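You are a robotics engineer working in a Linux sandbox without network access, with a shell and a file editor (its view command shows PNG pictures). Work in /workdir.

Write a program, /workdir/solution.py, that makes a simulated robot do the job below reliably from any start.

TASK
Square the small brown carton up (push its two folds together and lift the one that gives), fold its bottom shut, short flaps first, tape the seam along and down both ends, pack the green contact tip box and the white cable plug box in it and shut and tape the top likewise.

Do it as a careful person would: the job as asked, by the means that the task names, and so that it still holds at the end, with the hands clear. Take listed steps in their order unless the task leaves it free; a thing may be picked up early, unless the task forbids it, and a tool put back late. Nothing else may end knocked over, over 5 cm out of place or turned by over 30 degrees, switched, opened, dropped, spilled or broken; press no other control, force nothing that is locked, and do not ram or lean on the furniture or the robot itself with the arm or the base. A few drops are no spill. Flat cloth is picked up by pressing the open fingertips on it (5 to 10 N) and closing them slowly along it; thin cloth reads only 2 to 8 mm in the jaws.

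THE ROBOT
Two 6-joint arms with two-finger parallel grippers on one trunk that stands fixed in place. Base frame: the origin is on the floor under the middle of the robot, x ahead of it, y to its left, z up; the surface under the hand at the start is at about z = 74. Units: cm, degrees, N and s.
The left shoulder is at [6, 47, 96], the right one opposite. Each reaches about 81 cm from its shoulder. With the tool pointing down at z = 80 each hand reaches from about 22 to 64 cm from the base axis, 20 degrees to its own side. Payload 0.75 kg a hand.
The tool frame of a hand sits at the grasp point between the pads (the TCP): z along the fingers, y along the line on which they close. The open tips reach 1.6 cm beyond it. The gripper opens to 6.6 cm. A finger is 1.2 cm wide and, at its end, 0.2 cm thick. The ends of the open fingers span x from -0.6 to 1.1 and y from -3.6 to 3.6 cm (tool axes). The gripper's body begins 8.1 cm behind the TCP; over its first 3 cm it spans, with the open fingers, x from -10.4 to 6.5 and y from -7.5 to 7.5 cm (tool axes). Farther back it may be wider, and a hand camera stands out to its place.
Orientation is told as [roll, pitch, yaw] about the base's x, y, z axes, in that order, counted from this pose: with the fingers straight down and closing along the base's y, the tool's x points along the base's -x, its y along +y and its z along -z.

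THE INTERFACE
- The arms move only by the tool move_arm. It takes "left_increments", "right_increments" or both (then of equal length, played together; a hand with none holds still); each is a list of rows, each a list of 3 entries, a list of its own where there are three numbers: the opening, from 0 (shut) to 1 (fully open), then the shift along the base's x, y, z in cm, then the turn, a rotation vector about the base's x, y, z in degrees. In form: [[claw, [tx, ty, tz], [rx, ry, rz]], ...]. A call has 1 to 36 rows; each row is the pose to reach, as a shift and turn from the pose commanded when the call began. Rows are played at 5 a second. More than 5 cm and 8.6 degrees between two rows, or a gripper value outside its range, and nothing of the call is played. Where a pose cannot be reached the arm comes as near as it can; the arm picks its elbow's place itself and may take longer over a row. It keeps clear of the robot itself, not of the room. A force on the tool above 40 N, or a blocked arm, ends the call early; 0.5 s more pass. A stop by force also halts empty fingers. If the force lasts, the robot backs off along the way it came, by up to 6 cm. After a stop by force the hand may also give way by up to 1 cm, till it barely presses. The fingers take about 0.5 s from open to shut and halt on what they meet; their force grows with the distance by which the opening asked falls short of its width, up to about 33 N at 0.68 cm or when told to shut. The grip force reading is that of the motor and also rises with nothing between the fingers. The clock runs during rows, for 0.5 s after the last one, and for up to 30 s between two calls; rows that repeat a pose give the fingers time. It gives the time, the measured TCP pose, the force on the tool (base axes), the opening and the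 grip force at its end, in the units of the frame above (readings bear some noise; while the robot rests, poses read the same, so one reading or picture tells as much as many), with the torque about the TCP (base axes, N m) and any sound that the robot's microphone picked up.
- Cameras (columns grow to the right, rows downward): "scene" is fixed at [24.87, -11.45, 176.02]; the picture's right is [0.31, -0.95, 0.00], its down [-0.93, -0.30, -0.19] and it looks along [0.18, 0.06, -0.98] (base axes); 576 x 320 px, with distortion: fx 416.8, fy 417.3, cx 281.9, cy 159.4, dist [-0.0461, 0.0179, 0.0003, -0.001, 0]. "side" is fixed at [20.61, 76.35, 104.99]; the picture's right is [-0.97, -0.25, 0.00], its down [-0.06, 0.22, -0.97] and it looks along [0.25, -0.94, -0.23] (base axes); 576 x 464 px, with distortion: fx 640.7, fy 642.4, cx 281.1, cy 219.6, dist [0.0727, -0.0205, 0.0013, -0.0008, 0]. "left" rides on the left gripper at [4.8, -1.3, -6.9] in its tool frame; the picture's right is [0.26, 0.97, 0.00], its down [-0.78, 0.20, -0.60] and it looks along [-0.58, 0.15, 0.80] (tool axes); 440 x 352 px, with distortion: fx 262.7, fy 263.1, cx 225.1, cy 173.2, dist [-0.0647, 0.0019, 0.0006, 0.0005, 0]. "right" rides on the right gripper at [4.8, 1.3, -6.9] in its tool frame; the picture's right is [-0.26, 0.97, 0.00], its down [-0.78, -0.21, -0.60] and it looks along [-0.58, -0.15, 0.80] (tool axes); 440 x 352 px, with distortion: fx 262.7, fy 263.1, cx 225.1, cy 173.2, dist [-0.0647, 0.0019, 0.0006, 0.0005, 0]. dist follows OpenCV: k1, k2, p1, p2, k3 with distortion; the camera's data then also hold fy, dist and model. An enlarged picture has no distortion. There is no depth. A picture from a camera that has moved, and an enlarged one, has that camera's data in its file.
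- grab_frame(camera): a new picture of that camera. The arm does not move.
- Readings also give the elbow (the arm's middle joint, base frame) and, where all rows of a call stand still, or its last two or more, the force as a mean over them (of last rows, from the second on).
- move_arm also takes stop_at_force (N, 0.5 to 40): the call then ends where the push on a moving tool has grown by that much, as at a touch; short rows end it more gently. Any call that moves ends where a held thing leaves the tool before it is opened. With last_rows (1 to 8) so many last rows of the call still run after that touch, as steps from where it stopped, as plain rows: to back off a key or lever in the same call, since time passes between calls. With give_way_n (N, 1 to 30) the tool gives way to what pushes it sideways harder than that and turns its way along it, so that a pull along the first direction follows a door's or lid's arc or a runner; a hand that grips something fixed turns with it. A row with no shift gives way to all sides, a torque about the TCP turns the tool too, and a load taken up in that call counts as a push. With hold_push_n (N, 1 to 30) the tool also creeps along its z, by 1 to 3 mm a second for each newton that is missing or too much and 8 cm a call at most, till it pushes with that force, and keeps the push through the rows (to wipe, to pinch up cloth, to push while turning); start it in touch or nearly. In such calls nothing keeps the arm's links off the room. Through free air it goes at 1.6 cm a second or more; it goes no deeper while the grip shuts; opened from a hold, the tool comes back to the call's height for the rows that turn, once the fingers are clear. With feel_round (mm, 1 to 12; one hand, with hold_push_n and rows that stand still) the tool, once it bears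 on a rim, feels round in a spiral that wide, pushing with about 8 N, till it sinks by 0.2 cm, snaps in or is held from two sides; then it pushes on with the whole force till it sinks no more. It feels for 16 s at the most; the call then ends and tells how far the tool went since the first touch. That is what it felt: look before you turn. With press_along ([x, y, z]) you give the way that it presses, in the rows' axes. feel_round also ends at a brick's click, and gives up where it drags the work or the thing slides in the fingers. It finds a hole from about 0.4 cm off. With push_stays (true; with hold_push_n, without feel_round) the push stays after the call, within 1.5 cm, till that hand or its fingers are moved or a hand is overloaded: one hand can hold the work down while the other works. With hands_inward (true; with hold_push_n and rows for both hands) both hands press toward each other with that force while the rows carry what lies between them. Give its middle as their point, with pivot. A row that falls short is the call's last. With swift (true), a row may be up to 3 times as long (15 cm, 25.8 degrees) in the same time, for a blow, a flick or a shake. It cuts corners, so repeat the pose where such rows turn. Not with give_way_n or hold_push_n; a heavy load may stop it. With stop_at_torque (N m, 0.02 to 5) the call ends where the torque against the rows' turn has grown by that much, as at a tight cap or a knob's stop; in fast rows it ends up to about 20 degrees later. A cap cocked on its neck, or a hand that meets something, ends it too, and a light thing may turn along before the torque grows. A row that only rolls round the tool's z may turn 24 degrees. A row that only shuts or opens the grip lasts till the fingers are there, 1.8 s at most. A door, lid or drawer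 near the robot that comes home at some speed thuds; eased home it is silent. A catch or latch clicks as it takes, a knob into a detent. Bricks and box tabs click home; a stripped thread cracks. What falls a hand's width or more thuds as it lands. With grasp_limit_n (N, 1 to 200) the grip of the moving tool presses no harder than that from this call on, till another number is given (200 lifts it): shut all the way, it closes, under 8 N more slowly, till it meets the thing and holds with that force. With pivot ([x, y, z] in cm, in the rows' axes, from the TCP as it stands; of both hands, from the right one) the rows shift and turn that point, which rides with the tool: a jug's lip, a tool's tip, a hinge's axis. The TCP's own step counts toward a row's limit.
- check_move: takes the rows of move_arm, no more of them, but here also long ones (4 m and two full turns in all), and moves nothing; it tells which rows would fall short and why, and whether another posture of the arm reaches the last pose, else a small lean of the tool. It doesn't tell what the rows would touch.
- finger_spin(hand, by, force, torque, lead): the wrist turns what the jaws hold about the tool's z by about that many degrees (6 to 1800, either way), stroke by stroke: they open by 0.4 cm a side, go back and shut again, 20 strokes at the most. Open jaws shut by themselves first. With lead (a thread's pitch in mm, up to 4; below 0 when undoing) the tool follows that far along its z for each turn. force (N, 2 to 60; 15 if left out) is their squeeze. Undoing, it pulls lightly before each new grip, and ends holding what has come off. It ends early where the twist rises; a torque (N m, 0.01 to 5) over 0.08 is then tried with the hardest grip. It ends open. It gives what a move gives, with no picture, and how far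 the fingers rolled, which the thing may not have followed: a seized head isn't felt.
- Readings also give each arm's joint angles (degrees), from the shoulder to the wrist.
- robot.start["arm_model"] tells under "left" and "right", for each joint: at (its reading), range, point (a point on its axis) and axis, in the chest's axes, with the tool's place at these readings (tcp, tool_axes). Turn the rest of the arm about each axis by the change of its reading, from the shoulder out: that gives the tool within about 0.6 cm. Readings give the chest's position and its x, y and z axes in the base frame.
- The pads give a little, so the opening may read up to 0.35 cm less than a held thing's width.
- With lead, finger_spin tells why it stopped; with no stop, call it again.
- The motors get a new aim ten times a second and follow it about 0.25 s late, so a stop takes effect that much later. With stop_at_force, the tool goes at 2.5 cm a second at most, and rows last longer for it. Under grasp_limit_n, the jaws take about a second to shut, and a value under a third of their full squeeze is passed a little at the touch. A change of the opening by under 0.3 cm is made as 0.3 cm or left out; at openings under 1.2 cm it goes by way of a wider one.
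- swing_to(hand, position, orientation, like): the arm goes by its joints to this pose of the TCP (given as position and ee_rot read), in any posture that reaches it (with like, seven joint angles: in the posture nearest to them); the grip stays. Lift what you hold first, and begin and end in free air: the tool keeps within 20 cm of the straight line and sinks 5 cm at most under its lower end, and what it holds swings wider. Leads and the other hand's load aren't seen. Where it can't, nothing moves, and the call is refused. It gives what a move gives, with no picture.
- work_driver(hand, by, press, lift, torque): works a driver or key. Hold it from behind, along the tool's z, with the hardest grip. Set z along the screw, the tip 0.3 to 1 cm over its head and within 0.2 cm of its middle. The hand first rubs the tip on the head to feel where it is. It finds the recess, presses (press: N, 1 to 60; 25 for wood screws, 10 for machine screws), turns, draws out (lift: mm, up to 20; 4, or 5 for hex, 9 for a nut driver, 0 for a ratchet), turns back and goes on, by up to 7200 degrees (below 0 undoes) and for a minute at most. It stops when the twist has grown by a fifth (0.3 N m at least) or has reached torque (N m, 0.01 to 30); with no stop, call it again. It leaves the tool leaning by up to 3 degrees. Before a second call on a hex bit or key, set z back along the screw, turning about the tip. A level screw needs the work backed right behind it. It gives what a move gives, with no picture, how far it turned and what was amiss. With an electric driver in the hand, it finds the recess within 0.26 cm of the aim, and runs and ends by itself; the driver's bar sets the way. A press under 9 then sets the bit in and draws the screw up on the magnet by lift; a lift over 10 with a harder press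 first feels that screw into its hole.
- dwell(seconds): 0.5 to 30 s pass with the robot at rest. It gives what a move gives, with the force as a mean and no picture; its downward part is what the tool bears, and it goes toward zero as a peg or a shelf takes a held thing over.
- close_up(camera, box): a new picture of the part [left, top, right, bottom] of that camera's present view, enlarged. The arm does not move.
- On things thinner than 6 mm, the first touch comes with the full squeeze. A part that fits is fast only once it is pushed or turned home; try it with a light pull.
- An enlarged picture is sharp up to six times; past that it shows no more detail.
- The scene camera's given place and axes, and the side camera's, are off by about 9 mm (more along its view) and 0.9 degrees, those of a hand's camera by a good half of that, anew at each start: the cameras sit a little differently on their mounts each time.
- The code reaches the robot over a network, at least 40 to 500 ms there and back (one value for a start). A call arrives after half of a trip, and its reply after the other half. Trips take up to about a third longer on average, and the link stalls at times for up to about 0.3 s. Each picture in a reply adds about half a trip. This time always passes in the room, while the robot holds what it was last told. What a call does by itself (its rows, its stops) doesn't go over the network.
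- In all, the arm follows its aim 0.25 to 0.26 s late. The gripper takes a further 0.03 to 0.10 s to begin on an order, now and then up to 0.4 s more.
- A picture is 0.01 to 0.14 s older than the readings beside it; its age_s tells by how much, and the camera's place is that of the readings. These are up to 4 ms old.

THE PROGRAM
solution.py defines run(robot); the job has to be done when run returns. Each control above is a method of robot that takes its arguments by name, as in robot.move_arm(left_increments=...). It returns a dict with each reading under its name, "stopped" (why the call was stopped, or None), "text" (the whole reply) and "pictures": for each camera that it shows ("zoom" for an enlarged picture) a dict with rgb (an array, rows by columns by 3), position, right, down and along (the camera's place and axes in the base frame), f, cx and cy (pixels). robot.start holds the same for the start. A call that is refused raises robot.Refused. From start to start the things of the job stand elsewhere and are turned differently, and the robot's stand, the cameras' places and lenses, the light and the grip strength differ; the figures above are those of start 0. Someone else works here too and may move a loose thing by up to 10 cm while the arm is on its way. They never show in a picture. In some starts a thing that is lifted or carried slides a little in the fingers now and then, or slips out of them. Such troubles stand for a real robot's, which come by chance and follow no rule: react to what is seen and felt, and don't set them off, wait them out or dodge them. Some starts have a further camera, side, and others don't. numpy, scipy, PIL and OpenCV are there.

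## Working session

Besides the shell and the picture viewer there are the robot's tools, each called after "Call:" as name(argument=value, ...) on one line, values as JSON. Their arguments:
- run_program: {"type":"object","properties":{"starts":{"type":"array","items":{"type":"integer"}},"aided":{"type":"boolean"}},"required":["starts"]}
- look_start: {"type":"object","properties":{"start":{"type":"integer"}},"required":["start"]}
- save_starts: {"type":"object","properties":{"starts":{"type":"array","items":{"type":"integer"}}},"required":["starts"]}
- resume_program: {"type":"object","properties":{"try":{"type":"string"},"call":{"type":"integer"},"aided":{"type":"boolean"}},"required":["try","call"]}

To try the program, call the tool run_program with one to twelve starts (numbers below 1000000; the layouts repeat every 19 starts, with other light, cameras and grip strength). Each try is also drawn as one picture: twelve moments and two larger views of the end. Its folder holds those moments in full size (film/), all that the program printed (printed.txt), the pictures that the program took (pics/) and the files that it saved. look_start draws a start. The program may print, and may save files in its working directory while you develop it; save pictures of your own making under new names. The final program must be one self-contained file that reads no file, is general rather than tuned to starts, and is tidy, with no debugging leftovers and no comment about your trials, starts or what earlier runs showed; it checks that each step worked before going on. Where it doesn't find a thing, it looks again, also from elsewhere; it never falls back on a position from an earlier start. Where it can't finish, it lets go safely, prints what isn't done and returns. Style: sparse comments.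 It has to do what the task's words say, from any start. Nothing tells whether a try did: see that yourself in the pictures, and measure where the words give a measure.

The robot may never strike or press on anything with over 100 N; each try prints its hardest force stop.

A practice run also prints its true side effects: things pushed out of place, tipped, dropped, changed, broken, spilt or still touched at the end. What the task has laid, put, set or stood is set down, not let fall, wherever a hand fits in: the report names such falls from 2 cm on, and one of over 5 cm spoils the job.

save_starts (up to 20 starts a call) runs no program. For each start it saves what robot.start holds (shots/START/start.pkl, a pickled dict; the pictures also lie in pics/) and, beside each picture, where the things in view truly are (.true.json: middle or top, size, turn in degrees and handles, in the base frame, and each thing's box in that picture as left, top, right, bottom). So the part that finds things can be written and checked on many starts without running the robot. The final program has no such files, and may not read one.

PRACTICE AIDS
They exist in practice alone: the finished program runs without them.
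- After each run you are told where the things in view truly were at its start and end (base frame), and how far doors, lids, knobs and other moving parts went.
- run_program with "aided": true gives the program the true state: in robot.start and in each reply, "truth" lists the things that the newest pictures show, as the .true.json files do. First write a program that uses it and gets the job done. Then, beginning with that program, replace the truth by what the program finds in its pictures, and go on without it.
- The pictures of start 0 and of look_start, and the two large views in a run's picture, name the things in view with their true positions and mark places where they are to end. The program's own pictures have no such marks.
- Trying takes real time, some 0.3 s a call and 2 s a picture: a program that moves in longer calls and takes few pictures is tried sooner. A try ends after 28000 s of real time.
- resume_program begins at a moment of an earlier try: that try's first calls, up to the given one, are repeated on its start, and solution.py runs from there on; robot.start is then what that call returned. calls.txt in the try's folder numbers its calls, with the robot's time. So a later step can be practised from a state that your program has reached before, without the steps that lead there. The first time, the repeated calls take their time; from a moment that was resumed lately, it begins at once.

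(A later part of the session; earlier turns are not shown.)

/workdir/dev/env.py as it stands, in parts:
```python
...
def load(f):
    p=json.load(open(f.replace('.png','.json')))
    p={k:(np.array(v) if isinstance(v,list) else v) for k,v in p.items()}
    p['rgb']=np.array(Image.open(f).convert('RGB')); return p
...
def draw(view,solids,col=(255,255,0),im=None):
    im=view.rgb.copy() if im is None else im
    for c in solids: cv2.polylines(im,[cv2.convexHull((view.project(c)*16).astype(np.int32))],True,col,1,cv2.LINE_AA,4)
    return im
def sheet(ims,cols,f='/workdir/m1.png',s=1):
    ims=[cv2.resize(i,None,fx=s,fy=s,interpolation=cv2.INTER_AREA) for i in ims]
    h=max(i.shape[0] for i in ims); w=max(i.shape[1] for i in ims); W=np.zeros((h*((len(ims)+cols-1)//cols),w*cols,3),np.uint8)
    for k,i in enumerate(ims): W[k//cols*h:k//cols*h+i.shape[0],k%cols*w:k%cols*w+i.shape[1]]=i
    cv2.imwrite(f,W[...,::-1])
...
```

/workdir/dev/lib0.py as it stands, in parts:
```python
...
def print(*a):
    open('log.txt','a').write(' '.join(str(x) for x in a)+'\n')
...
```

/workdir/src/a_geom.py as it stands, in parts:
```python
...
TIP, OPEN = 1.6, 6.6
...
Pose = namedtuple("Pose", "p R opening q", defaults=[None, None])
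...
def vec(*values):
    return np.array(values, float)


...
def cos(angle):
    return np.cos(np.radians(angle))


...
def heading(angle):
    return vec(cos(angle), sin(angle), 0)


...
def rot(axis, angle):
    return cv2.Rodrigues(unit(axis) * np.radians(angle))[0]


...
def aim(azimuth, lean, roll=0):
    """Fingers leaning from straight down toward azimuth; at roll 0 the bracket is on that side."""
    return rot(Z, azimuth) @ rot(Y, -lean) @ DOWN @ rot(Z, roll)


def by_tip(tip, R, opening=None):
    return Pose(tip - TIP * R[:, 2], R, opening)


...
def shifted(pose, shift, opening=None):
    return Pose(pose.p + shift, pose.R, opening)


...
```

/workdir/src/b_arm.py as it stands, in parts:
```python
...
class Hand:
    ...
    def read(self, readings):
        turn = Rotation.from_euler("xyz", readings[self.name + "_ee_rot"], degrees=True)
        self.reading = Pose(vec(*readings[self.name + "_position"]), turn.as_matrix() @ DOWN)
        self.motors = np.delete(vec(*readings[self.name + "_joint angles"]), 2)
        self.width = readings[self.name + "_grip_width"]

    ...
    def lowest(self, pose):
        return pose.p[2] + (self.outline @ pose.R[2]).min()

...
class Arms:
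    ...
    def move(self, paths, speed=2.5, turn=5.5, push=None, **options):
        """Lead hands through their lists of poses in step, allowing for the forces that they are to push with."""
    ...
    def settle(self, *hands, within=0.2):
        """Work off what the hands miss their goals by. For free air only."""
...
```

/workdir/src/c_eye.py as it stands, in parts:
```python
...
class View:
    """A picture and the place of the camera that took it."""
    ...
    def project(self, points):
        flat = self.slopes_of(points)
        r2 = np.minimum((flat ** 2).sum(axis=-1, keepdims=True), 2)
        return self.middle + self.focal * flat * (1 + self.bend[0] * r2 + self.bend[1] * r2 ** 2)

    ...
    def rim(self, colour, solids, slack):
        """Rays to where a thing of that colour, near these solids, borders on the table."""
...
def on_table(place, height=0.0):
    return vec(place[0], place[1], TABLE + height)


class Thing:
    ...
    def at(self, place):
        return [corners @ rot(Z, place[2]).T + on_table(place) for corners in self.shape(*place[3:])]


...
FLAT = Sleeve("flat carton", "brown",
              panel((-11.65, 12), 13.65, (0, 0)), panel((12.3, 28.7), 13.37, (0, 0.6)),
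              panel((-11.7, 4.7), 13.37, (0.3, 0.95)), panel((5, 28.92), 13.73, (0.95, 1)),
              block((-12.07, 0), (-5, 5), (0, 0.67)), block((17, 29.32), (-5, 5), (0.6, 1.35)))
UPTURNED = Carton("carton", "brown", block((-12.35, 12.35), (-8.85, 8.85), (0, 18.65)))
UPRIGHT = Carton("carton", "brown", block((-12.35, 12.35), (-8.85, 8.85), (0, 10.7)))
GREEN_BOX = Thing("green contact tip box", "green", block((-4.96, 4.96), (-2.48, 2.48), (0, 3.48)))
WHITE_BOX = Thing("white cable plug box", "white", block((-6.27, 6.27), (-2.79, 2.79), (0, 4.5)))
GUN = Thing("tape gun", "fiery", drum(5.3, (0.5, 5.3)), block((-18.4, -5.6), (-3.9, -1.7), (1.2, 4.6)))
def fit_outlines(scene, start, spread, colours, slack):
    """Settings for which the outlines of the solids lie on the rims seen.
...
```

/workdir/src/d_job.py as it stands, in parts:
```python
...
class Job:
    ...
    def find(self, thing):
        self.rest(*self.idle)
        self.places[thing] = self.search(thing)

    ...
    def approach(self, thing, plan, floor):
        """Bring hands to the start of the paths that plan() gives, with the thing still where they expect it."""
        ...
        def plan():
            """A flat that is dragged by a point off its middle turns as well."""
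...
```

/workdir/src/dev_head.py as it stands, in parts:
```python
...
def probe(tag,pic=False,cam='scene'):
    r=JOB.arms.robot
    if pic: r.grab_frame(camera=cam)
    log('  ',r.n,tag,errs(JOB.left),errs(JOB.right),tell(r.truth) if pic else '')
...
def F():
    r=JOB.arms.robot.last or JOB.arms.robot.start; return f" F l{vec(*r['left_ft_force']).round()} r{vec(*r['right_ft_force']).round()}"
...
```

```bash
cd /workdir; cat src/e_flaps.py src/f_tape.py
```

```text
    def stand_up(self):
        """Pinch the upper bottom flap and with it turn the carton bottom up, onto the work place."""
        hand = self.right

        def path(turn, slant):
            yaw, poses = self.places[FLAT][2], []
            start, end = on_table(self.places[FLAT], 8.85), on_table(self.work_place, 18)
            for done in np.linspace(0, 1, 13):
                tilt, over = min(135 * done, 90), max(done - 0.25, 0) / 0.75
                M = rot(Z, yaw + 90 + (self.work_place[2] - yaw + turn) * over) @ rot(Y, tilt)
                middle = start + (end - start) * vec(over, over, min(tilt / 30, 1))
                poses.append(Pose(middle + M @ vec(-12.2, 0, 8.7), M @ aim(slant, 90, -90)))
            return [shifted(backed(poses[0], 5), 1.5 * Z, OPEN), *poses, shifted(poses[-1], -4.6 * Z)]

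        self.rest(self.left)
        _, grip, *carry, down = self.approach(FLAT, lambda: {hand: hand.choose(
            path(turn, slant) for turn in (-180, 0) for slant in (25, 15, 35, 45))}, self.floor)[hand]
        self.arms.move({hand: grip}, 1.5)
        self.arms.settle(hand)
        self.arms.grip(hand, 0)
        probe(f"pinched {hand.width}", True, 'side')
        hand.load = (1.1 * Z, 10 * Z)
        self.arms.move({hand: carry})
        probe(f"carried {hand.width}", True, 'side')
        self.arms.move({hand: [down] * 2}, 0.8)
        hand.load = None
        self.arms.grip(hand, 4)
        self.arms.move({hand: backed(down, 6)})
        self.carton, self.floor = UPTURNED, 104
        self.places[UPTURNED] = vec(*self.work_place, 5, 0, 0, 0)
        self.rest(hand)
        self.look(UPTURNED)

    # ------------------------------------------------------------ folding the flaps

    def on_rim(self, along, across, up):
        """A point told from the middle of the carton's opening: to the right, away and up."""
        place = self.places[self.carton]
        return on_table(place, self.carton.size[2] + up) + rot(Z, place[2]) @ vec(along + across * sin(place[3]), across, 0)

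    def toward(self, azimuth, lean, roll=0):
        return aim(self.places[self.carton][2] + azimuth, lean, roll)

    def pinch(self, hand, plan):
        """Take a flap between the fingers; plan() gives paths from before it. Returns the rest of the one chosen."""
        _, grip, *rest = self.approach(self.carton, lambda: {hand: hand.choose(plan())}, self.floor)[hand]
        self.arms.move({hand: grip}, 1.5)
        self.arms.settle(hand)
        if not 0.1 < self.arms.grip(hand, 0) < 0.6:
            raise Trouble("missed the flap")
        probe(f"pinched {hand.width}", True)
        self.idle.remove(hand)
        return rest

    def unpinch(self, hand, opening):
        self.arms.grip(hand, opening)
        self.arms.move({hand: backed(hand.goal, 6.5)})
        self.idle.append(hand)

    def carried(self, pose, target):
        """Where a pose on the carton gets to when the carton goes to the target place."""
        place = self.places[self.carton]
        turn = rot(Z, target[2] - place[2])
        return Pose(on_table(target) + turn @ (pose.p - on_table(place)), turn @ pose.R)

    def is_at(self, target):
        return (np.abs(self.places[self.carton][:3] - target) < vec(1.2, 1.5, 3)).all()

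    def bring(self, hand, target):
        """Slide the carton to a place by the flap that the hand holds."""
        for _ in range(3):
            self.look(self.carton)
            if self.is_at(target):
                return
            self.arms.move({hand: [self.carried(hand.goal, target)] * 2}, 1.2, 3)
            self.places[self.carton][:3] = target

    def twist_short_flap(self):
        """Paths that grip the left short flap from above and twist it inward."""
        yaw, skew = self.places[self.carton][2:4]
        for lean in (25, 35, 15):
            turns = [rot(Z, yaw - skew * (1 - angle / 60)) @ rot(Y, angle) for angle in (0, 25, 40, 55)]
            poses = [Pose(self.on_rim(-12.15, 0, 0) + turn @ vec(0, 1.5, 6.8), turn @ aim(90, lean)) for turn in turns]
            yield [backed(poses[0], 6.5, 4.6)] + poses

    def twist_long_flap(self, side, target):
        """Paths that grip the left end of the far (1) or near (-1) long flap and twist it inward."""
        for lean in (75, 85):
            turns = [rot(heading(self.places[self.carton][2]), side * angle) for angle in (0, 25, 40, 60, 80)]
            poses = [Pose(self.on_rim(-9.5, 8.65 * side, 0) + turn @ (6 * Z), turn @ self.toward(0, lean)) for turn in turns]
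            yield [backed(poses[0], 6.5, 4.6), *poses, self.carried(poses[2], target)]

    def brace(self):
        """An open sleeve shears at any push, unless a short flap leans in between the long ones."""
        twists = self.pinch(self.right, self.twist_short_flap)
        self.arms.move({self.right: twists + twists[-1:]}, turn=4)
        probe("twisted", True)
        self.arms.move({self.right: twists[::-1]}, turn=4)
        self.unpinch(self.right, 3)
        self.places[self.carton][3] /= 2
        probe("braced", True)

    def at_short_flap(self, hand, angle, radius, across, swing, off=0.0):
        """Shut fingertips on the short flap at the hand's own end; leaning so, the gripper passes the long flaps' ends."""
        R = self.toward(90 + 90 * hand.side - swing, 48)
        along, up = 12.15 - radius * sin(angle) + (0.2 + off) * cos(angle), radius * cos(angle) + (0.2 + off) * sin(angle)
        corner = vec(np.interp(angle, (30, 50), (-0.6, 1.1)), 0, TIP)
        return Pose(self.on_rim(hand.side * along, across, up) - R @ corner, R, 0)

    def short_stroke(self, hand, first, last):
        def path(swing):
            stroke = [self.at_short_flap(hand, angle, radius, np.interp(angle, (40, 90), (first, last)), swing)
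                      for angle, radius in SHORT_STROKE]
            before = self.at_short_flap(hand, 0, 5.5, first, swing, 2.5)
            return [shifted(before, 6 * Z), before, *stroke, stroke[-1], backed(stroke[-1], 9), shifted(before, 6 * Z)]

        return hand.choose(map(path, (12, 20, 5)))

    def crease_short_flap(self, hand, path):
        """Bend it as far in as it goes; it springs back to a little above level."""
        self.arms.move({hand: path[1]})
        self.arms.settle(hand, within=0.4)
        self.arms.move({hand: path[2:5]}, 1.2)
        probe(F(), True)
        self.arms.move({hand: path[5:-2]}, 1.2)
        probe(F(), True)
        self.arms.move({hand: path[-2:]})
        probe(F(), True)

    def crease_left_flap(self):
        left, right = self.left, self.right
        paths = self.approach(self.carton, lambda: {
            left: self.short_stroke(left, -2.5, -2.5),
            right: right.choose([self.at_short_flap(right, 0, up, -2.5, swing, off) for up, off in ((11, 4), (1, 2.5), (1, 0))]
                                for swing in (12, 20, 30))}, self.floor)
        self.arms.move({right: paths[right][1:]}, 1.5)
        self.crease_short_flap(left, paths[left])
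        self.arms.move({right: paths[right][1::-1]})
        self.places[self.carton][3] = 0

    def twist(self, poses):
        self.arms.move({self.left: [shifted(pose, -Z) for pose in poses]}, turn=4)
        probe("twisted", True)

    def crease_flaps(self):
        """A long flap only passes over the short ones while they are held level."""
        left, right = self.left, self.right

        def presses(tilt):
            R = rot(heading(self.places[self.carton][2] + 90), tilt) @ self.toward(-90, 0)
            return [by_tip(self.on_rim(*point), R, 0) for point in PRESSES]

        self.find(self.carton)
        ajar, over, half, far_in, _ = self.pinch(left, lambda: self.twist_long_flap(1, self.work_place))
        path = self.short_stroke(right, 6, 3.5)
        self.arms.travel({right: path}, self.floor)
        self.crease_short_flap(right, path)
        start, *tucks, clear, above, hold = path = right.choose(map(presses, (10, 20, 0, 30)))
        self.arms.travel({right: path}, self.floor)
        self.twist([ajar])
        self.arms.move({right: tucks}, 1.5)
        self.twist([over])
        self.arms.move({right: [clear, above]})
        self.twist([half, far_in, far_in, half])
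        self.arms.move({right: hold}, 1.5)
        self.idle.remove(right)
        self.unpinch(left, 2)
        self.places[self.carton][4:] = 58, 0, 88

        ajar, over, half, far_in, _ = self.pinch(left, lambda: self.twist_long_flap(-1, self.tape_place))
        self.twist([ajar, over, half, far_in, far_in, half])
        self.arms.move({right: above, left: over})
        self.idle.append(right)
        self.rest(right)
        self.places[self.carton][4:6] = 35
        self.bring(left, self.tape_place)
        self.unpinch(left, 2)
        probe("let go", True)

    def fold_long_flaps(self):
        """The right hand folds the near flap; the left follows with the far one and ends up holding both."""
        left, right = self.left, self.right

        def near(across, up, swing):
            return by_corner(self.on_rim(4.5, across, up), self.toward(90 + swing, 45), 0)

        def far(across, up, lean):
            return by_corner(self.on_rim(-3, across - OPEN / 2, up), self.toward(0, lean), OPEN)

        leads = ((-5.2, 11), (-5.2, 6), (-5, 3.5), (-3.8, 1.3), (-3.4, 0.3), (-3.4, 0.3))
        follows = ((5.2, 11), (5.2, 6), (5, 3.5), (3.7, 1.3), (3.3, 0.3), (3.3, 0.3))
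        paths = self.approach(self.carton, lambda: {
            left: left.choose([far(*step, lean) for step in follows] for lean in (45, 35, 52)),
            right: right.choose([near(*step, swing) for step in leads] for swing in (0, 15, -15, 30))}, self.floor)
        for hand in (right, left):
            self.arms.move({hand: paths[hand][1:]}, 1.0, push={hand: (-9 * Z, TIP * Z)})
            probe("down" + F(), True)
        self.arms.move({right: [shifted(right.goal, 4 * Z), paths[right][0]]})
        probe("shut" + F(), True)
        self.places[self.carton][4:] = 90
        self.idle = [right]

    # ------------------------------------------------------------ taping

    def gun_grip(self):
        turn = rot(Z, self.places[GUN][2])
        return Pose(on_table(self.places[GUN]) + turn @ GUN_GRIP, turn @ GUN_TOOL, 5.3)

    def take_gun(self):
        hand = self.right
        for _ in range(TRIES):
            self.find(GUN)
            grip = self.approach(GUN, lambda: {hand: [backed(self.gun_grip(), 10, 5.3), self.gun_grip()]}, 86)[hand][1]
            self.arms.move({hand: backed(grip, 5)})
            self.arms.settle(hand)
            self.arms.move({hand: [grip] * 2}, 1.0)
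            probe("gun", True)
            if 1.9 < self.arms.grip(hand, 0) < 2.35:
                hand.load = (2.5 * Z, GUN_TOOL.T @ vec(4, 1, 0))
                hand.outline = np.vstack([OUTLINE, (block((-18.4, 11.6), (-7.3, 5.3), (0.5, 5.3)) - GUN_GRIP) @ GUN_TOOL])
                self.idle.remove(hand)
                return
            self.arms.grip(hand, 5.3)
            self.arms.move({hand: backed(grip, 10)})
        raise Trouble("cannot take hold of the tape gun")

    def put_gun_back(self):
        hand, grip = self.right, self.gun_grip()
        self.arms.travel({hand: [shifted(grip, 4 * Z), grip]}, self.floor)
        self.arms.settle(hand)
        self.arms.press({hand: shifted(grip, -0.2 * Z)}, speed=0.8)
        hand.load, hand.outline = None, OUTLINE
        self.arms.grip(hand, 5.3)
        self.arms.move({hand: backed(grip, 10)})
        self.idle.append(hand)
        self.rest(hand)
        probe('taped', True, 'side')
        probe('taped', True)

    def roller_at(self, along, up, lean):
        """The gun is pulled from right to left, head down, its handle leading."""
        back = heading(self.places[self.carton][2])
        across = np.cross(back, Z)
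        gun = rot(across, lean) @ np.column_stack([-Z, back, across])
        return Pose(self.on_rim(along, 0, up) + gun @ (GUN_GRIP - ROLLER), gun @ GUN_TOOL)

    def roll(self, way):
        for along, up, lean, ahead, lift in way:
            force = ahead * heading(self.places[self.carton][2]) + lift * Z
            self.arms.move({self.right: self.roller_at(along, up, lean)}, 1.0, 4, {self.right: (force, GUN_TOOL.T @ (ROLLER - GUN_GRIP))})
            gshow((along, up, lean))

    def lay_tape(self):
        self.look(self.carton)
        self.arms.travel({self.right: [self.roller_at(*step[:3]) for step in TAPE_UP + TAPE_DOWN]}, 84)
        self.roll(TAPE_UP[1:2])
        self.arms.settle(self.right)
        self.roll(TAPE_UP[2:])

    def anchor(self):
        """Hold the carton down beside the seam, out of the gun's way."""
        hand = self.left
        path = hand.choose([by_corner(self.on_rim(-9, 6.5, up), self.toward(azimuth, lean), 0) for up in (4, 0.3)]
                           for lean in (55, 45) for azimuth in (-30, -20, -40))
        self.arms.press({hand: shifted(hand.goal, 2 * Z)})
        self.arms.travel({hand: path}, self.on_rim(0, 0, 3)[2])
        self.arms.press({hand: path[1]}, {hand: (-13 * Z, TIP * Z)})
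        probe("anchor" + F(), True)

    def lay_tape2(self):
        self.roll(TAPE_DOWN)
        self.arms.press({self.left: shifted(self.left.goal, 4 * Z)})
        self.idle.append(self.left)
        self.floor = self.on_rim(0, 0, 4)[2]
        self.rest(self.left)
```

```bash
cd /workdir; cat src/dev_head.py dev/build.sh dev/l.sh dev/env.py dev/mock.py; ls dev; cat /tmp/extra.py
```

```text
# ---- dev
import json, pickle, base64, time, traceback, zlib
np.set_printoptions(precision=2, suppress=True, linewidth=200)
MOCK=globals().get('MOCK',False)
def log(*a):
    open('log.txt','a').write(' '.join(f'{x:.2f}' if isinstance(x,(float,np.floating)) else str(x) for x in a)+'\n')
class Spy:
    "counts calls, logs odd replies"
    def __init__(s,robot,n=0): s.r=robot; s.n=n; s.start=robot.start; s.Refused=robot.Refused; s.truth=robot.start.get('truth'); s.last={}
    def __getattr__(s,name):
        if name.startswith('__'): raise AttributeError(name)
        def f(**kw):
            try: r=getattr(s.r,name)(**kw)
            except s.r.Refused as e:
                log('  refused',name,str(e)[:200]); s.n+=1; raise
            s.n+=1
            if r.get('truth'): s.truth=r['truth']
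            if name in('move_arm','swing_to','dwell'):
                s.last=r
                extra=[l for l in r['text'].split('\n') if l and not l.startswith(('clock','left_','right_','chest','left joints','right joints','stops so far'))]
                if extra: log('  >>',s.n,' | '.join(extra)[:200])
            return r
        return f
def things(t):
    if isinstance(t,dict): t=t.get('things',t)
    return {x['name'].replace('small brown carton','c').replace(' bottom flap','B').replace(' top flap','T').replace(' wall','W').replace('c ','').strip():x for x in t or []}
def tell(t,skip=('shirt','cloth','leaflet','box','gun','rag','towel','inside')):
    T=things(t); W=[T[n]['now'] if n!='backW' else 180-T[n]['now'] for n in ('leftW','rightW','backW') if n in T]
    return (f'W{W[0]:.1f} ' if W else '')+' '.join(f"{n}:{x['now']:.0f}" if 'now' in x else f"{n}:{x.get('centre',x.get('top'))} y{x.get('yaw')} t{x.get('tilt')}" for n,x in sorted(T.items()) if not any(k in n for k in skip) and abs(x.get('now',2))>1.5 and n[-1]!='W')
JOB=None
def errs(h): return f"{h.name[0]}{h.at.p-h.goal.p}"
def probe(tag,pic=False,cam='scene'):
    r=JOB.arms.robot
    if pic: r.grab_frame(camera=cam)
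    log('  ',r.n,tag,errs(JOB.left),errs(JOB.right),tell(r.truth) if pic else '')
_travel=Arms.travel
def _travel2(self,paths,*a,**k):
    _travel(self,paths,*a,**k)
    for h in paths:
        d=np.abs(h.q-h.motors-h.offsets).max()
        if d>8: log('  !! posture',self.robot.n,h.name,h.q,h.motors)
Arms.travel=_travel2
_cal=Eyes.calibrate
def _cal2(self,shots,places):
    pickle.dump({'shots':[(s[0],{k:v for k,v in s[1].__dict__.items() if k!='colours'},s[2]) for s in shots],'places':list(places.values())},open('cal.pkl','wb'))
    ok=_cal(self,shots,places); log('  cal',ok,len(shots),self.arms.left.offsets,self.arms.right.offsets); return ok
Eyes.calibrate=_cal2
TN={'flat carton':'c','carton':'c','tape gun':'red tape gun'}
_loc=Eyes.locate
def true_place(thing,truth):
    T=things(truth); t=T.get(TN.get(thing.name,thing.name))
    if not t or 'centre' not in t: return None
    c=vec(*t['centre'])
    if thing is GUN: c=c+rot(Z,t['yaw'])@vec(3.45,1.07,0)
    if isinstance(thing,Carton):
        W=[T[n]['now'] if n!='backW' else 180-T[n]['now'] for n in ('leftW','rightW','backW') if n in T] or [90]
        c=c+8.68*heading(t['yaw']+(W[0] if thing is UPTURNED else 90))
    return vec(c[0],c[1],t['yaw'])
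def _loc2(self,thing,guess,views,*a,**k):
    p=_loc(self,thing,guess,views,*a,**k); t=true_place(thing,self.arms.robot.truth); e=''
    if t is not None and p is not None: e=np.r_[p[:2]-t[:2],wrap(p[2]-t[2],180)].round(1)
    if not MOCK and (isinstance(thing,Carton) or thing is GUN or p is None):
        pickle.dump((thing.name,thing.size[2],guess,[{k:v for k,v in w.__dict__.items() if k!='colours'} for w in views],self.arms.robot.truth),open(f'loc_{self.arms.robot.n}.pkl','wb'))
    log('  see',self.arms.robot.n,thing.name[:5],len(views),p.round(1) if p is not None else f'None near {guess.round()}',e); return p
Eyes.locate=_loc2
NAMED={n:v for n,v in globals().items() if isinstance(v,Thing)}
def dump(job):
    hs=[{k:(tuple(v) if isinstance(v,Pose) else v) for k,v in h.__dict__.items()} for h in (job.left,job.right)]
    o=job.eyes.overhead[1]; o={k:(v[:1,:1] if k=='rgb' else v) for k,v in o.__dict__.items() if k!='colours'}
    inv={v:n for n,v in NAMED.items()}
    d={k:v for k,v in job.__dict__.items() if k not in('arms','eyes','left','right','places')}; d['idle']=[h.name for h in job.idle]; d['carton']=inv[job.carton]
    return zlib.compress(pickle.dumps((hs,job.eyes.corrections,o,{inv[t]:p for t,p in job.places.items()},d,job.arms.robot.n)))
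def restore(robot,b):
    hs,cor,o,pl,d,n=pickle.loads(zlib.decompress(b)); job=Job.__new__(Job); job.floor=95; job.__dict__.update(d); job.places={NAMED[k]:v for k,v in pl.items()}
    if FLAT in job.places and len(job.places[FLAT])==3: job.places[FLAT]=vec(*job.places[FLAT],2)
    A=job.arms=Arms.__new__(Arms); A.robot=Spy(robot,n); A.heard=''
    for x in hs:
        h=Hand.__new__(Hand); h.outline=OUTLINE; h.__dict__.update({k:(Pose(*v) if k in('reading','command','goal') else v) for k,v in x.items()}); setattr(A,h.name,h); setattr(job,h.name,h)
    job.idle=[getattr(job,n) for n in d.get('idle',('left','right'))]; job.carton=NAMED[d.get('carton','FLAT')]
    if 'idle' not in d: job.work_place=vec(job.work_place[0],-15,-66)
    if 'tape_place' not in d: job.tape_place=vec(job.work_place[0],-16,-48)
    E=job.eyes=Eyes.__new__(Eyes); E.arms=A; E.corrections=cor; v=View.__new__(View); v.__dict__.update(o); E.overhead=('scene',v,None); return job
def mark(name):
    open(f'state_{name}.bin','wb').write(dump(JOB)); log('MARK',name,JOB.arms.robot.n)
def run(robot):
    global JOB
    JOB=restore(robot,base64.b64decode(STATE)) if STATE else Job(Spy(robot))
    try:
        for i,s in enumerate(STEPS):
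            t0=time.process_time(); eval(s if "(" in s else s+"()",globals(),{n:getattr(JOB,n) for n in dir(JOB)})
            mark(''.join(c for c in s if c.isalnum() or c=='_'))
            if s=='survey': log('  lay',JOB.edge,JOB.flat_place,JOB.work_place,JOB.pack_place)
    except Exception as e: log('FAILED',traceback.format_exc()[-500:] if not isinstance(e,Trouble) else str(e))
if MOCK:
    _gl=Job.glance
    Job.glance=lambda self,thing,*h: _gl(self,thing,*h) if thing in BOXES and not STATE else True
    _se=Job.search
    Job.search=lambda self,thing: self.places[thing] if thing in self.places and (STATE or thing is not FLAT and thing not in BOXES) else _se(self,thing)
def F():
    r=JOB.arms.robot.last or JOB.arms.robot.start; return f" F l{vec(*r['left_ft_force']).round()} r{vec(*r['right_ft_force']).round()}"
def rec(tag=''):
    r=JOB.arms.robot.last
    for h in (JOB.left,JOB.right):
        q=h.solve(h.command,h.motors)
        if q is not None: open('dq.txt','a').write(json.dumps([h.name,str(tag),(q-h.motors).tolist(),h.motors.tolist(),list(r[h.name+'_ft_force']),list(r[h.name+'_moment']),h.lag.tolist()])+'\n')
def gshow(tag,cam='scene'):
    r=JOB.arms.robot; h=JOB.right; F_=F(); r.grab_frame(camera=cam); T=things(r.truth); g=T.get('red tape gun')
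    if MOCK or not g or 'centre' not in g: log('  ',r.n,tag,errs(h),F_); return
    C=vec(*g['centre']); H=vec(*g['handles'][0]); G=h.at.R@GUN_TOOL.T; d=vec(9.35,1.65,0.1)
    def f(x):
        M=Rotation.from_rotvec(x).as_matrix()@G; e=[*((M@d-(C-H))/0.06),(np.degrees(np.arccos(M[2,2]))-g['tilt'])/0.4,*(G.T@x/vec(.02,.2,.2))]
        e.append(np.hypot(M[0,0],M[1,0])*wrap(bearing(M[:,0])-g['yaw'])/0.4); return e
    x=least_squares(f,np.zeros(3)).x; M=Rotation.from_rotvec(x).as_matrix()@G; P=H+M@vec(23.15,-3.3,0)
    c=true_place(JOB.carton,r.truth) if 'c' in T else JOB.places[JOB.carton]
    if JOB.carton is UPRIGHT: pass
    yaw=c[2]+180*round((JOB.places[JOB.carton][2]-c[2])/180)
    log('  ',r.n,tag,'roller',((P-on_table(c,JOB.carton.size[2]))@rot(Z,yaw)).round(1),'dev',(G.T@np.degrees(x)).round(),'e',(h.at.p-h.goal.p).round(1),'w',h.width,'c',c.round(1))
#!/bin/bash
# build.sh "step step ..." [rundir mark] ; extra dev code in /tmp/extra.py
cd /workdir
{ cat src/[a-z]_*.py src/dev_head.py; [ -f /tmp/extra.py ] && cat /tmp/extra.py
python3 - "$@" <<'P'
import sys,base64,glob
print('STEPS =',sys.argv[1].split())
if len(sys.argv)>2:
    d=glob.glob('runs/'+sys.argv[2])[0]; print('STATE =',base64.b64encode(open(f'{d}/state_{sys.argv[3]}.bin','rb').read()))
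    sys.stderr.write(f"resume {d} call {[l for l in open(d+'/log.txt') if l.startswith('MARK '+sys.argv[3]+' ')][-1].split()[2]}\n")
else: print('STATE = None')
P
} > solution.py; python3 -m py_compile solution.py
if [ -z "$NOMOCK" ]; then st=${ST:-$(echo "${2:-start0}" | sed 's/.*start//')}; python3 dev/mock.py $((st%19)) 2>&1 | grep -v "^  \|^MARK\|^$" | cut -c1-200 | awk '!/^MOCK/ || n++<3' | tail -15; fi
#!/bin/bash
# l.sh [n lines] [run]
cd /workdir; d=$(ls -d runs/${2}*/ | sort -V | tail -1); echo $d; cut -c1-${W:-190} $d/log.txt | tail -${1:-40}; tail -5 $d/printed.txt
import glob,json,pickle,re,sys
exec(''.join(open(_f).read() for _f in sorted(glob.glob('/workdir/src/[a-z]_*.py'))))
from PIL import Image
np.set_printoptions(precision=2, suppress=True, linewidth=200)
def load(f):
    p=json.load(open(f.replace('.png','.json')))
    p={k:(np.array(v) if isinstance(v,list) else v) for k,v in p.items()}
    p['rgb']=np.array(Image.open(f).convert('RGB')); return p
def tr(i):
    T={}
    for f in glob.glob(f'/workdir/shots/{i%19}/pics/000_*.true.json'):
        t=json.load(open(f)); t=t if isinstance(t,list) else t['things']
        for x in t: T[x['name']]=x
    return T
def draw(view,solids,col=(255,255,0),im=None):
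    im=view.rgb.copy() if im is None else im
    for c in solids: cv2.polylines(im,[cv2.convexHull((view.project(c)*16).astype(np.int32))],True,col,1,cv2.LINE_AA,4)
    return im
def sheet(ims,cols,f='/workdir/m1.png',s=1):
    ims=[cv2.resize(i,None,fx=s,fy=s,interpolation=cv2.INTER_AREA) for i in ims]
    h=max(i.shape[0] for i in ims); w=max(i.shape[1] for i in ims); W=np.zeros((h*((len(ims)+cols-1)//cols),w*cols,3),np.uint8)
    for k,i in enumerate(ims): W[k//cols*h:k//cols*h+i.shape[0],k%cols*w:k%cols*w+i.shape[1]]=i
    cv2.imwrite(f,W[...,::-1])
S0=pickle.load(open('/workdir/shots/0/start.pkl','rb')); HL,HR=Hand('left',S0),Hand('right',S0)
def flat(T):
    "front wall centre and yaw of the flat carton from truth"
    n='small brown carton'
    if n in T: return vec(*T[n]['centre'][:2],T[n]['yaw'])
    ax=[T[k]['axis'] for k in (n+' back bottom flap',) if k in T]+[[-T[k]['axis'][1],T[k]['axis'][0]] for k in (n+' back wall',) if k in T]
    yaw=bearing(np.mean([a[:2] for a in ax],0)); return vec(*(vec(*T[n+' back wall']['centre'])-17*heading(yaw))[:2],yaw)
"""mock.py start : dry run of solution.py on ideal arms with a flat-shaded static world"""
import sys,os,pickle,json,glob
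os.makedirs('/tmp/mock',exist_ok=True); os.chdir('/tmp/mock'); open('log.txt','w')
exec(open('/workdir/dev/env.py').read())
class Mock:
    class Refused(Exception): pass
    def __init__(s,st):
        s.start=pickle.load(open(f'/workdir/shots/{st}/start.pkl','rb')); s.T=tr(st); s.n=0
        s.h={n:Hand(n,s.start) for n in('left','right')}; s.p={n:h.reading for n,h in s.h.items()}; s.w={n:6.6 for n in s.h}; s.q={n:h.motors for n,h in s.h.items()}
        s.start['truth']=list(s.T.values()); s.rows=0; s.held={}; s.gun=0; s.trace=[]
        s.mount={n:(s.p[n].R.T@View(s.start['pictures'][n]).axes,(View(s.start['pictures'][n]).position-s.p[n].p)@s.p[n].R) for n in s.h}
        s.world=[(c,(205,170,125)) for c in FLAT.at(flat(s.T))]+[(t.at([*s.T[t.name]['centre'][:2],s.T[t.name]['yaw']])[0],c) for t,c in((GREEN_BOX,(60,160,90)),(WHITE_BOX,(235,235,235)))]
        g=s.T.get('red tape gun') or {'centre':[46,-55,77],'yaw':5}; c=vec(*g['centre'])+rot(Z,g['yaw'])@vec(3.45,1.07,0)
        s.world+=[(k,(200,50,50)) for k in GUN.at([c[0],c[1],g['yaw']])]
    def reply(s):
        r={'stopped':None,'text':'','pictures':{}}
        for n,h in s.h.items():
            r[n+'_position']=s.p[n].p; r[n+'_ee_rot']=Rotation.from_matrix(s.p[n].R@DOWN.T).as_euler('xyz',degrees=True)
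            r[n+'_joint angles']=np.insert(s.q[n],2,0); r[n+'_grip_width']=s.w[n]; r[n+'_ft_force']=np.zeros(3); r[n+'_moment']=np.zeros(3); r[n+'_finger_force']=0
        return r
    def move_arm(s,**k):
        for n,h in s.h.items():
            rows=k.get(n+'_increments')
            if not rows: continue
            assert 1<=len(rows)<=36; last=p0=s.p[n]; s.rows+=len(rows)
            for c,t,r in rows:
                P=Pose(p0.p+t,from_rotvec(r)@p0.R); assert steps_between(last,P,5,8.6)==1 and 0<=c<=1.0001; q=h.solve(P,s.q[n]); s.q[n]=s.q[n] if q is None else q
                if q is None or (q<LIMITS[:,0]).any() or (q>LIMITS[:,1]).any(): open('log.txt','a').write(f'MOCK {n} bad pose {P.p} q {q}\n')
                last=P
            s.p[n]=last; s.w[n]=c*6.6
            for i,t in((6,GREEN_BOX),(7,WHITE_BOX)):
                sol,col=s.world[i]
                if s.held.get(i,(None,))[0]==n:
                    s.world[i]=(s.held[i][1]@last.R.T+last.p,col)
                    if c*6.6>t.size[1]: del s.held[i]
                    else: s.w[n]=t.size[1]-.2
                elif c==0 and np.linalg.norm(sol.mean(0)-last.p)<3: s.held[i]=(n,(sol-last.p)@last.R); s.w[n]=t.size[1]-.2
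            if s.w[n]==0 and n=='right' and np.linalg.norm(s.world[-1][0].mean(0)-last.p)<6: s.gun=1
            if c>.5 and n=='right': s.gun=0
            if s.gun and n=='right': s.w[n]=2.17
            if s.w[n]==0: s.w[n]=0.26
        return s.reply()
    def swing_to(s,hand,position,orientation,like):
        s.p[hand]=Pose(vec(*position),Rotation.from_euler('xyz',orientation,degrees=True).as_matrix()@DOWN); s.q[hand]=s.h[hand].solve(s.p[hand],np.delete(like,2)); return s.reply()
    def dwell(s,**k): return s.reply()
    def pic(s,cam,box=None):
        p=dict(s.start['pictures'][cam])
        if cam in s.h:
            A=s.p[cam].R@s.mount[cam][0]; p.update(right=A[:,0],down=A[:,1],along=A[:,2],position=s.p[cam].p+s.p[cam].R@s.mount[cam][1])
        if box is not None:
            k=min(576/(box[2]-box[0]),320/(box[3]-box[1])); p.update(f=p['f']*k,fy=None,dist=None,cx=288+(p['cx']-(box[0]+box[2])/2)*k,cy=160+(p['cy']-(box[1]+box[3])/2)*k)
        v=View(p); im=np.zeros_like(p['rgb']); im[:]=(85,120,165)
        im=cv2.resize(im,None,fx=4,fy=4)
        for sol,c in s.world: cv2.fillConvexPoly(im,cv2.convexHull((((v.project(sol)+.5)*4-.5)*16).astype(np.int32)),c,cv2.LINE_8,4)
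        p['rgb']=cv2.resize(im,v.size,interpolation=cv2.INTER_AREA); return p
    def grab_frame(s,camera): return {'pictures':{camera:s.pic(camera)},'text':'','truth':list(s.T.values())}
    def close_up(s,camera,box): return {'pictures':{'zoom':s.pic(camera,box)},'text':'','truth':list(s.T.values())}
if __name__=='__main__':
    for st in sys.argv[1:]:
        G={'MOCK':True,'__name__':'solution'}; exec(open('/workdir/solution.py').read(),G); m=Mock(int(st))
        if G.get('STATE'):
            j=G['restore'](m,G['base64'].b64decode(G['STATE']))
            for h in (j.left,j.right): m.p[h.name]=h.command; m.q[h.name]=h.motors
        G['run'](m); open('log.txt','a').write(f'== {st} rows {m.rows}\n')
    print(open('log.txt').read())
build.sh
cal.py
dq.py
env.py
k.py
l.sh
last.sh
lay.py
lib0.py
lib1.py
mk.sh
mock.py
mont.py
off.py
def exp():
    J=JOB; A=J.arms; h=J.right
    A.travel({h:looking(J.on_rim(12,0,-2),J.toward(150,60),24)},90); J.eyes.shoot('right'); J.rest(h)
```

```bash
cd /workdir; rm -f /tmp/extra.py; cat > /tmp/f2.py <<'E'
exec(open('/workdir/dev/env.py').read())
def axis(start,end,done):
    p=start+(end-start)*done
    return on_table(p,np.interp(done,(0,.15,.7,1),(12.6,16,16,9))),p[2]
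def lpath(start,end,way,roll,pitch,first=1):
    out=[]
    for done in np.linspace(0,1,13):
        m,yaw=axis(start,end,done)
        R=rot(heading(yaw),way*(180*done+roll+(180 if first>0 else 0)))@aim(yaw,90+first*pitch*cos(180*done))
        out.append(by_tip(m-12.35*heading(yaw),R))
    return [shifted(out[0],-1.5*Z)]+out+[shifted(out[-1],-1.5*Z)]
def rpath(start,end,sw,lean):
    return [by_tip(m+12.35*heading(yaw),aim(yaw+180-sw,lean)) for m,yaw in (axis(start,end,d) for d in np.linspace(0,1,7))]
for x in (39,44,49):
    start=vec(x,0.35*(x-39)-16,-48)
    for pyaw in (-48,-58,-68):
        end=vec(x,max(-10,47-np.sqrt(61**2-(x-6)**2)),pyaw)
        res=[]
        for way in (1,-1):
            for roll in (-25,0,25):
                for pitch in (20,32):
                  for first in (1,-1):
                    P=lpath(start,end,way,roll,pitch,first); m,q=HL.plan(P)
                    res.append((round(m),way,roll,pitch,first,int(np.sign(q[4])) if q is not None else 0,round(min(HL.lowest(p) for p in P)-74,1)))
        print(x,end.round(),sorted(res)[::-1][:5])
        print('    R',[(sw,l,round(HR.plan(rpath(start,end,sw,l))[0])) for sw in (0,15,30) for l in (55,70)])
E
python3 /tmp/f2.py
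```

```text
39 [ 39.  -4. -48.] [(25, 1, 25, 32, 1, -1, np.float64(6.0)), (25, 1, 25, 20, 1, -1, np.float64(4.6)), (25, 1, 0, 32, 1, -1, np.float64(6.5)), (25, -1, -25, 32, -1, -1, np.float64(4.4)), (25, -1, -25, 20, -1, -1, np.float64(1.8))]
    R [(0, 55, 11), (0, 70, 2), (15, 55, 20), (15, 70, 14), (30, 55, 25), (30, 70, 22)]
39 [ 39.  -4. -58.] [(25, 1, 25, 32, 1, -1, np.float64(6.0)), (25, 1, 25, 20, 1, -1, np.float64(4.6)), (25, 1, 0, 32, 1, -1, np.float64(6.5)), (25, 1, -25, 20, -1, -1, np.float64(1.8)), (25, -1, -25, 20, -1, -1, np.float64(1.8))]
    R [(0, 55, 21), (0, 70, 13), (15, 55, 25), (15, 70, 22), (30, 55, 25), (30, 70, 25)]
39 [ 39.  -4. -68.] [(25, 1, 25, 32, 1, -1, np.float64(6.0)), (25, 1, 25, 20, 1, -1, np.float64(4.6)), (25, 1, 0, 32, 1, -1, np.float64(6.5)), (25, 1, -25, 20, -1, -1, np.float64(1.8)), (22, -1, -25, 32, -1, -1, np.float64(4.4))]
    R [(0, 55, 21), (0, 70, 13), (15, 55, 25), (15, 70, 22), (30, 55, 25), (30, 70, 24)]
44 [ 44.  -1. -48.] [(25, 1, 25, 32, 1, -1, np.float64(6.0)), (25, 1, 25, 20, 1, -1, np.float64(4.6)), (25, -1, -25, 20, -1, -1, np.float64(1.8)), (23, 1, -25, 20, -1, -1, np.float64(1.8)), (20, -1, -25, 32, -1, -1, np.float64(4.4))]
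    R [(0, 55, -20), (0, 70, -30), (15, 55, 6), (15, 70, -1), (30, 55, 18), (30, 70, 13)]
44 [ 44.  -1. -58.] [(25, 1, 25, 32, 1, -1, np.float64(6.0)), (25, 1, 25, 20, 1, -1, np.float64(4.6)), (25, 1, -25, 20, -1, -1, np.float64(1.8)), (22, -1, -25, 20, -1, -1, np.float64(1.8)), (19, -1, -25, 32, -1, -1, np.float64(4.4))]
    R [(0, 55, 7), (0, 70, -1), (15, 55, 19), (15, 70, 12), (30, 55, 25), (30, 70, 21)]
44 [ 44.  -1. -68.] [(25, 1, 25, 32, 1, -1, np.float64(6.0)), (25, 1, 25, 20, 1, -1, np.float64(4.6)), (25, 1, -25, 20, -1, -1, np.float64(1.8)), (18, 1, 0, 32, 1, -1, np.float64(6.5)), (18, 1, 0, 32, -1, -1, np.float64(4.0))]
    R [(0, 55, 7), (0, 70, -1), (15, 55, 19), (15, 70, 12), (30, 55, 25), (30, 70, 22)]
49 [ 49.   4. -48.] [(25, 1, 25, 32, 1, -1, np.float64(6.0)), (25, 1, 25, 20, 1, -1, np.float64(4.6)), (25, 1, -25, 20, -1, -1, np.float64(1.8)), (24, -1, -25, 20, -1, -1, np.float64(1.8)), (23, -1, 25, 20, 1, -1, np.float64(4.6))]
    R [(0, 55, -71), (0, 70, -80), (15, 55, -35), (15, 70, -39), (30, 55, -2), (30, 70, -5)]
49 [ 49.   4. -58.] [(25, 1, 25, 32, 1, -1, np.float64(6.0)), (25, 1, 25, 20, 1, -1, np.float64(4.6)), (25, 1, -25, 20, -1, -1, np.float64(1.8)), (23, -1, 25, 20, 1, -1, np.float64(4.6)), (18, -1, 25, 32, 1, -1, np.float64(6.0))]
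    R [(0, 55, -33), (0, 70, -43), (15, 55, 1), (15, 70, -5), (30, 55, 15), (30, 70, 11)]
49 [ 49.   4. -68.] [(25, 1, 25, 32, 1, -1, np.float64(6.0)), (25, 1, 25, 20, 1, -1, np.float64(4.6)), (25, 1, -25, 20, -1, -1, np.float64(1.8)), (23, -1, 25, 20, 1, -1, np.float64(4.6)), (18, -1, 25, 32, 1, -1, np.float64(6.0))]
    R [(0, 55, -32), (0, 70, -43), (15, 55, 1), (15, 70, -5), (30, 55, 17), (30, 70, 12)]
```

```bash
cd /workdir; cat > src/g_pack.py <<'E'

    # ------------------------------------------------------------ packing

    def turn_upright(self):
        """Clamp the end walls and roll the carton over: the left fingertips turn it, the right ones are the pivot."""
        left, right = self.left, self.right
        stages = np.linspace(0, 1, 13)

        def touching(hand, done, back=0.0, up=0.0):
            start = self.places[UPTURNED][:3]
            place = start + (self.pack_place - start) * done
            if hand is left:
                R = rot(heading(place[2]), 205 + 180 * done) @ aim(place[2], 90 + 32 * cos(180 * done))
            else:
                R = aim(place[2] + 152, 66)
            inward = -hand.side * heading(place[2])
            axis = on_table(place, np.interp(done, (0, 0.15, 0.7, 1), (12.6, 16, 16, 9)) + up)
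            contact = axis - (12.35 + back + 0.85 * abs(R[:, 0] @ inward)) * inward
            return Pose(contact - R @ vec(0.25, 0, TIP), R, 6.0 if hand is left else 0)

        def clamp(done, up=0.0, force=10):
            along = heading(self.places[UPTURNED][2] + (self.pack_place[2] - self.places[UPTURNED][2]) * np.mean(done))
            self.arms.move({hand: [touching(hand, d, depth, up) for d in done] for hand in (left, right)}, 1.2, 5,
                           push={hand: (-hand.side * force * along, TIP * Z) for hand in (left, right)})
            probe(f"clamp {done[-1]:.2f}" + F(), True, 'side')

        self.approach(UPTURNED, lambda: {hand: [touching(hand, 0, 5, 4)] + [touching(hand, done) for done in stages]
                                         for hand in (left, right)}, self.floor)
        self.arms.move({left: touching(left, 0, 1.5, -1.45), right: touching(right, 0, 1.5, -1.45)})
        self.arms.settle(left, right)
        probe("ready", True, 'side')
        self.places[UPTURNED][:2] += 0.8 * heading(self.places[UPTURNED][2])[:2]
        self.arms.move({left: touching(left, 0, 0, -1.45)}, 0.8)
        depth = 0
        clamp([0, 0], -1.45)
        for part in np.array_split(stages, 4):
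            clamp(part)
        clamp([1, 1], -1.7)
        self.arms.move({hand: [touching(hand, 1, 0.5, -1.5), touching(hand, 1, 4, 0)] for hand in (left, right)}, 1.0)
        probe("let go", True, 'side')
        self.carton, self.floor = UPRIGHT, 96
        self.places[UPRIGHT] = vec(*self.pack_place, 0, 0, 0, 0)
        self.find(UPRIGHT)
E
dev/build.sh "turn_upright" 070_start0 put_gun_back
```

```text
== 0 rows 306resume runs/070_start0 call 324
```

Call:
resume_program(try="070_start0", call=324, aided=true)

```text
start 0: the program ran to its end; ended at 570 s after 6 calls; force stops 0; side effects: none; picture: runs/071_start0/film.png
truly, at the start (base frame, cm): small brown carton middle [46.1, -7.1, 74.2], turned -90.0 degrees; green contact tip box middle [40.8, 17.8, 75.7], turned 77.0 degrees; small brown carton inside top [41.7, -7.1, 82.8], turned -90.0 degrees; white cable plug box middle [56.5, 21.0, 76.2], turned -20.0 degrees; small brown carton left bottom flap middle [37.1, -3.7, 74.9], turned to 0.0 degrees (shut 90.0, open 0.0); small brown carton left wall middle [46.1, -3.6, 74.9], turned to 2.0 degrees (shut 90.0, open 0.0); small brown carton front bottom flap middle [36.8, -7.2, 74.2], turned to 0.0 degrees (shut 90.0, open 0.0); small brown carton back bottom flap middle [36.9, -24.2, 75.2], turned to 0.0 degrees (shut 90.0, open 0.0); small brown carton left top flap middle [55.1, -3.5, 74.9], turned to 0.0 degrees (shut 90.0, open 0.0); folded orange t-shirt middle [51.0, 46.6, 76.9], turned -89.0 degrees; folded orange t-shirt middle [51.6, 45.8, 74.9], turned -91.0 degrees; small brown carton back wall middle [46.3, -24.1, 75.2], turned to 178.0 degrees (shut 90.0, open 0.0); small brown carton front top flap middle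 [55.5, -7.1, 74.2], turned to 0.0 degrees (shut 90.0, open 0.0)
truly, at the end (base frame, cm): small brown carton middle [45.4, -9.4, 87.6], turned 131.0 degrees; green contact tip box middle [35.4, 23.9, 75.7], turned 77.0 degrees; small brown carton inside top [38.9, -15.2, 92.1], turned 131.0 degrees; white cable plug box middle [53.0, 21.6, 76.2], turned -14.0 degrees; small brown carton left wall middle [47.0, -24.3, 87.6], turned to 89.9 degrees (shut 90.0, open 0.0); small brown carton right wall middle [30.9, -6.1, 87.6], turned to 89.9 degrees (shut 90.0, open 0.0); small brown carton left top flap middle [47.0, -24.3, 78.7], turned to 0.0 degrees (shut 90.0, open 0.0); small brown carton right top flap middle [30.9, -6.0, 78.7], turned to -0.0 degrees (shut 90.0, open 0.0); small brown carton right bottom flap middle [33.7, -9.3, 92.3], turned to 90.0 degrees (shut 90.0, open 0.0); small brown carton left bottom flap middle [44.1, -21.1, 92.3], turned to 90.0 degrees (shut 90.0, open 0.0); small brown carton back wall middle [32.4, -20.9, 87.6], turned to 90.1 degrees (shut 90.0, open 0.0); small brown carton back bottom flap middle [35.7, -18.1, 92.7], turned to 90.2 degrees (shut 90.0, open 0.0); small brown carton front bottom flap middle [42.2, -12.3, 92.7], turned to 90.3 degrees (shut 90.0, open 0.0); small brown carton back top flap middle [32.5, -20.9, 78.3], turned to 0.6 degrees (shut 90.0, open 0.0); small brown carton front top flap middle [45.4, -9.5, 78.3], turned to 0.7 degrees (shut 90.0, open 0.0); carton leaflet middle [75.2, -23.2, 87.3], turned -93.0 degrees
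truly, parts that move: small brown carton left bottom flap turns from 90 (shut) to 0 (open) degrees: 0 at the start, 0 to 90 on the way, 90 at the end; small brown carton left wall turns from 90 (shut) to 0 (open) degrees: 2 at the start, 2 to 89.9 on the way, 89.9 at the end; small brown carton front bottom flap turns from 90 (shut) to 0 (open) degrees: 0 at the start, 0 to 90.3 on the way, 90.3 at the end; small brown carton back bottom flap turns from 90 (shut) to 0 (open) degrees: 0 at the start, 0 to 90.3 on the way, 90.2 at the end; small brown carton left top flap turns from 90 (shut) to 0 (open) degrees: 0 at the start, 0 to 0 on the way, 0 at the end; small brown carton back wall turns from 90 (shut) to 0 (open) degrees: 178 at the start, 90.1 to 178 on the way, 90.1 at the end; small brown carton front top flap turns from 90 (shut) to 0 (open) degrees: 0 at the start, 0 to 2.7 on the way, 0.7 at the end; small brown carton right bottom flap turns from 90 (shut) to 0 (open) degrees: 90 at the start, 90 to 90 on the way, 90 at the end
```

```bash
cd /workdir; W=220 dev/l.sh 30; d=$(ls -d runs/*/ | sort -V | tail -1); ls $d/pics | grep png | tail -30 | tr '\n' ' '
```

```text
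runs/071_start0/
  see 329 carto 2 [ 38.8 -16.  -51.3  -1.1  90.   90.   90. ] [-0.1 -0.9 -2.3]
  >> 330 left hand out of reach, approached as far as the arm can: row 3 (row 3: the arm would meet the robot's body; short by 1.2 cm and 1.0 degrees)
FAILED the arm was stopped: out of reach
379_scene.png 383_left.png 384_right.png 
```

```bash
cd /workdir; cat > dev/loc.py <<'E'
"""loc.py file... : redo a saved locate and draw it"""
exec(open('/workdir/dev/env.py').read())
ims=[]
for f in sys.argv[1:]:
    name,h,guess,vs,truth=pickle.load(open(f,'rb'))
    thing=[t for t in (FLAT,UPTURNED,UPRIGHT,GUN,GREEN_BOX,WHITE_BOX) if t.name==name and abs(t.size[2]-h)<.01][0]
    views=[]
    for d in vs: v=View.__new__(View); v.__dict__.update(d); views.append(v)
    spread=vec(3,3,12,12,12,12,12)[:len(guess)]
    p,u,fit=fit_outlines(lambda x:(views,[thing.at(x)]),guess,spread,[thing.colour],3)
    print(f,guess.round(1),p.round(1),u.round(2),round(fit,2))
    for v in views:
        im=draw(v,thing.at(p)); r=v.rim(thing.colour,thing.at(p),1.5)
        for q in v.project(v.position+50*np.c_[r,np.ones(len(r))]@v.axes.T): cv2.circle(im,tuple(int(k) for k in q),2,(255,0,0),-1)
        ims.append(im)
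sheet(ims,min(3,len(ims)))
E
python3 dev/loc.py runs/071_start0/loc_329.pkl; grep -n "platform\|Platform" -r dev/*.py | head
```

```text
runs/071_start0/loc_329.pkl [ 39.  -15.3 -48.6   0.5  90.   90.   90. ] [ 38.8 -16.  -51.3  -1.1  90.   90.   90. ] [ 0.05  0.06  0.54  0.48 12.   12.   12.  ] 0.95
```

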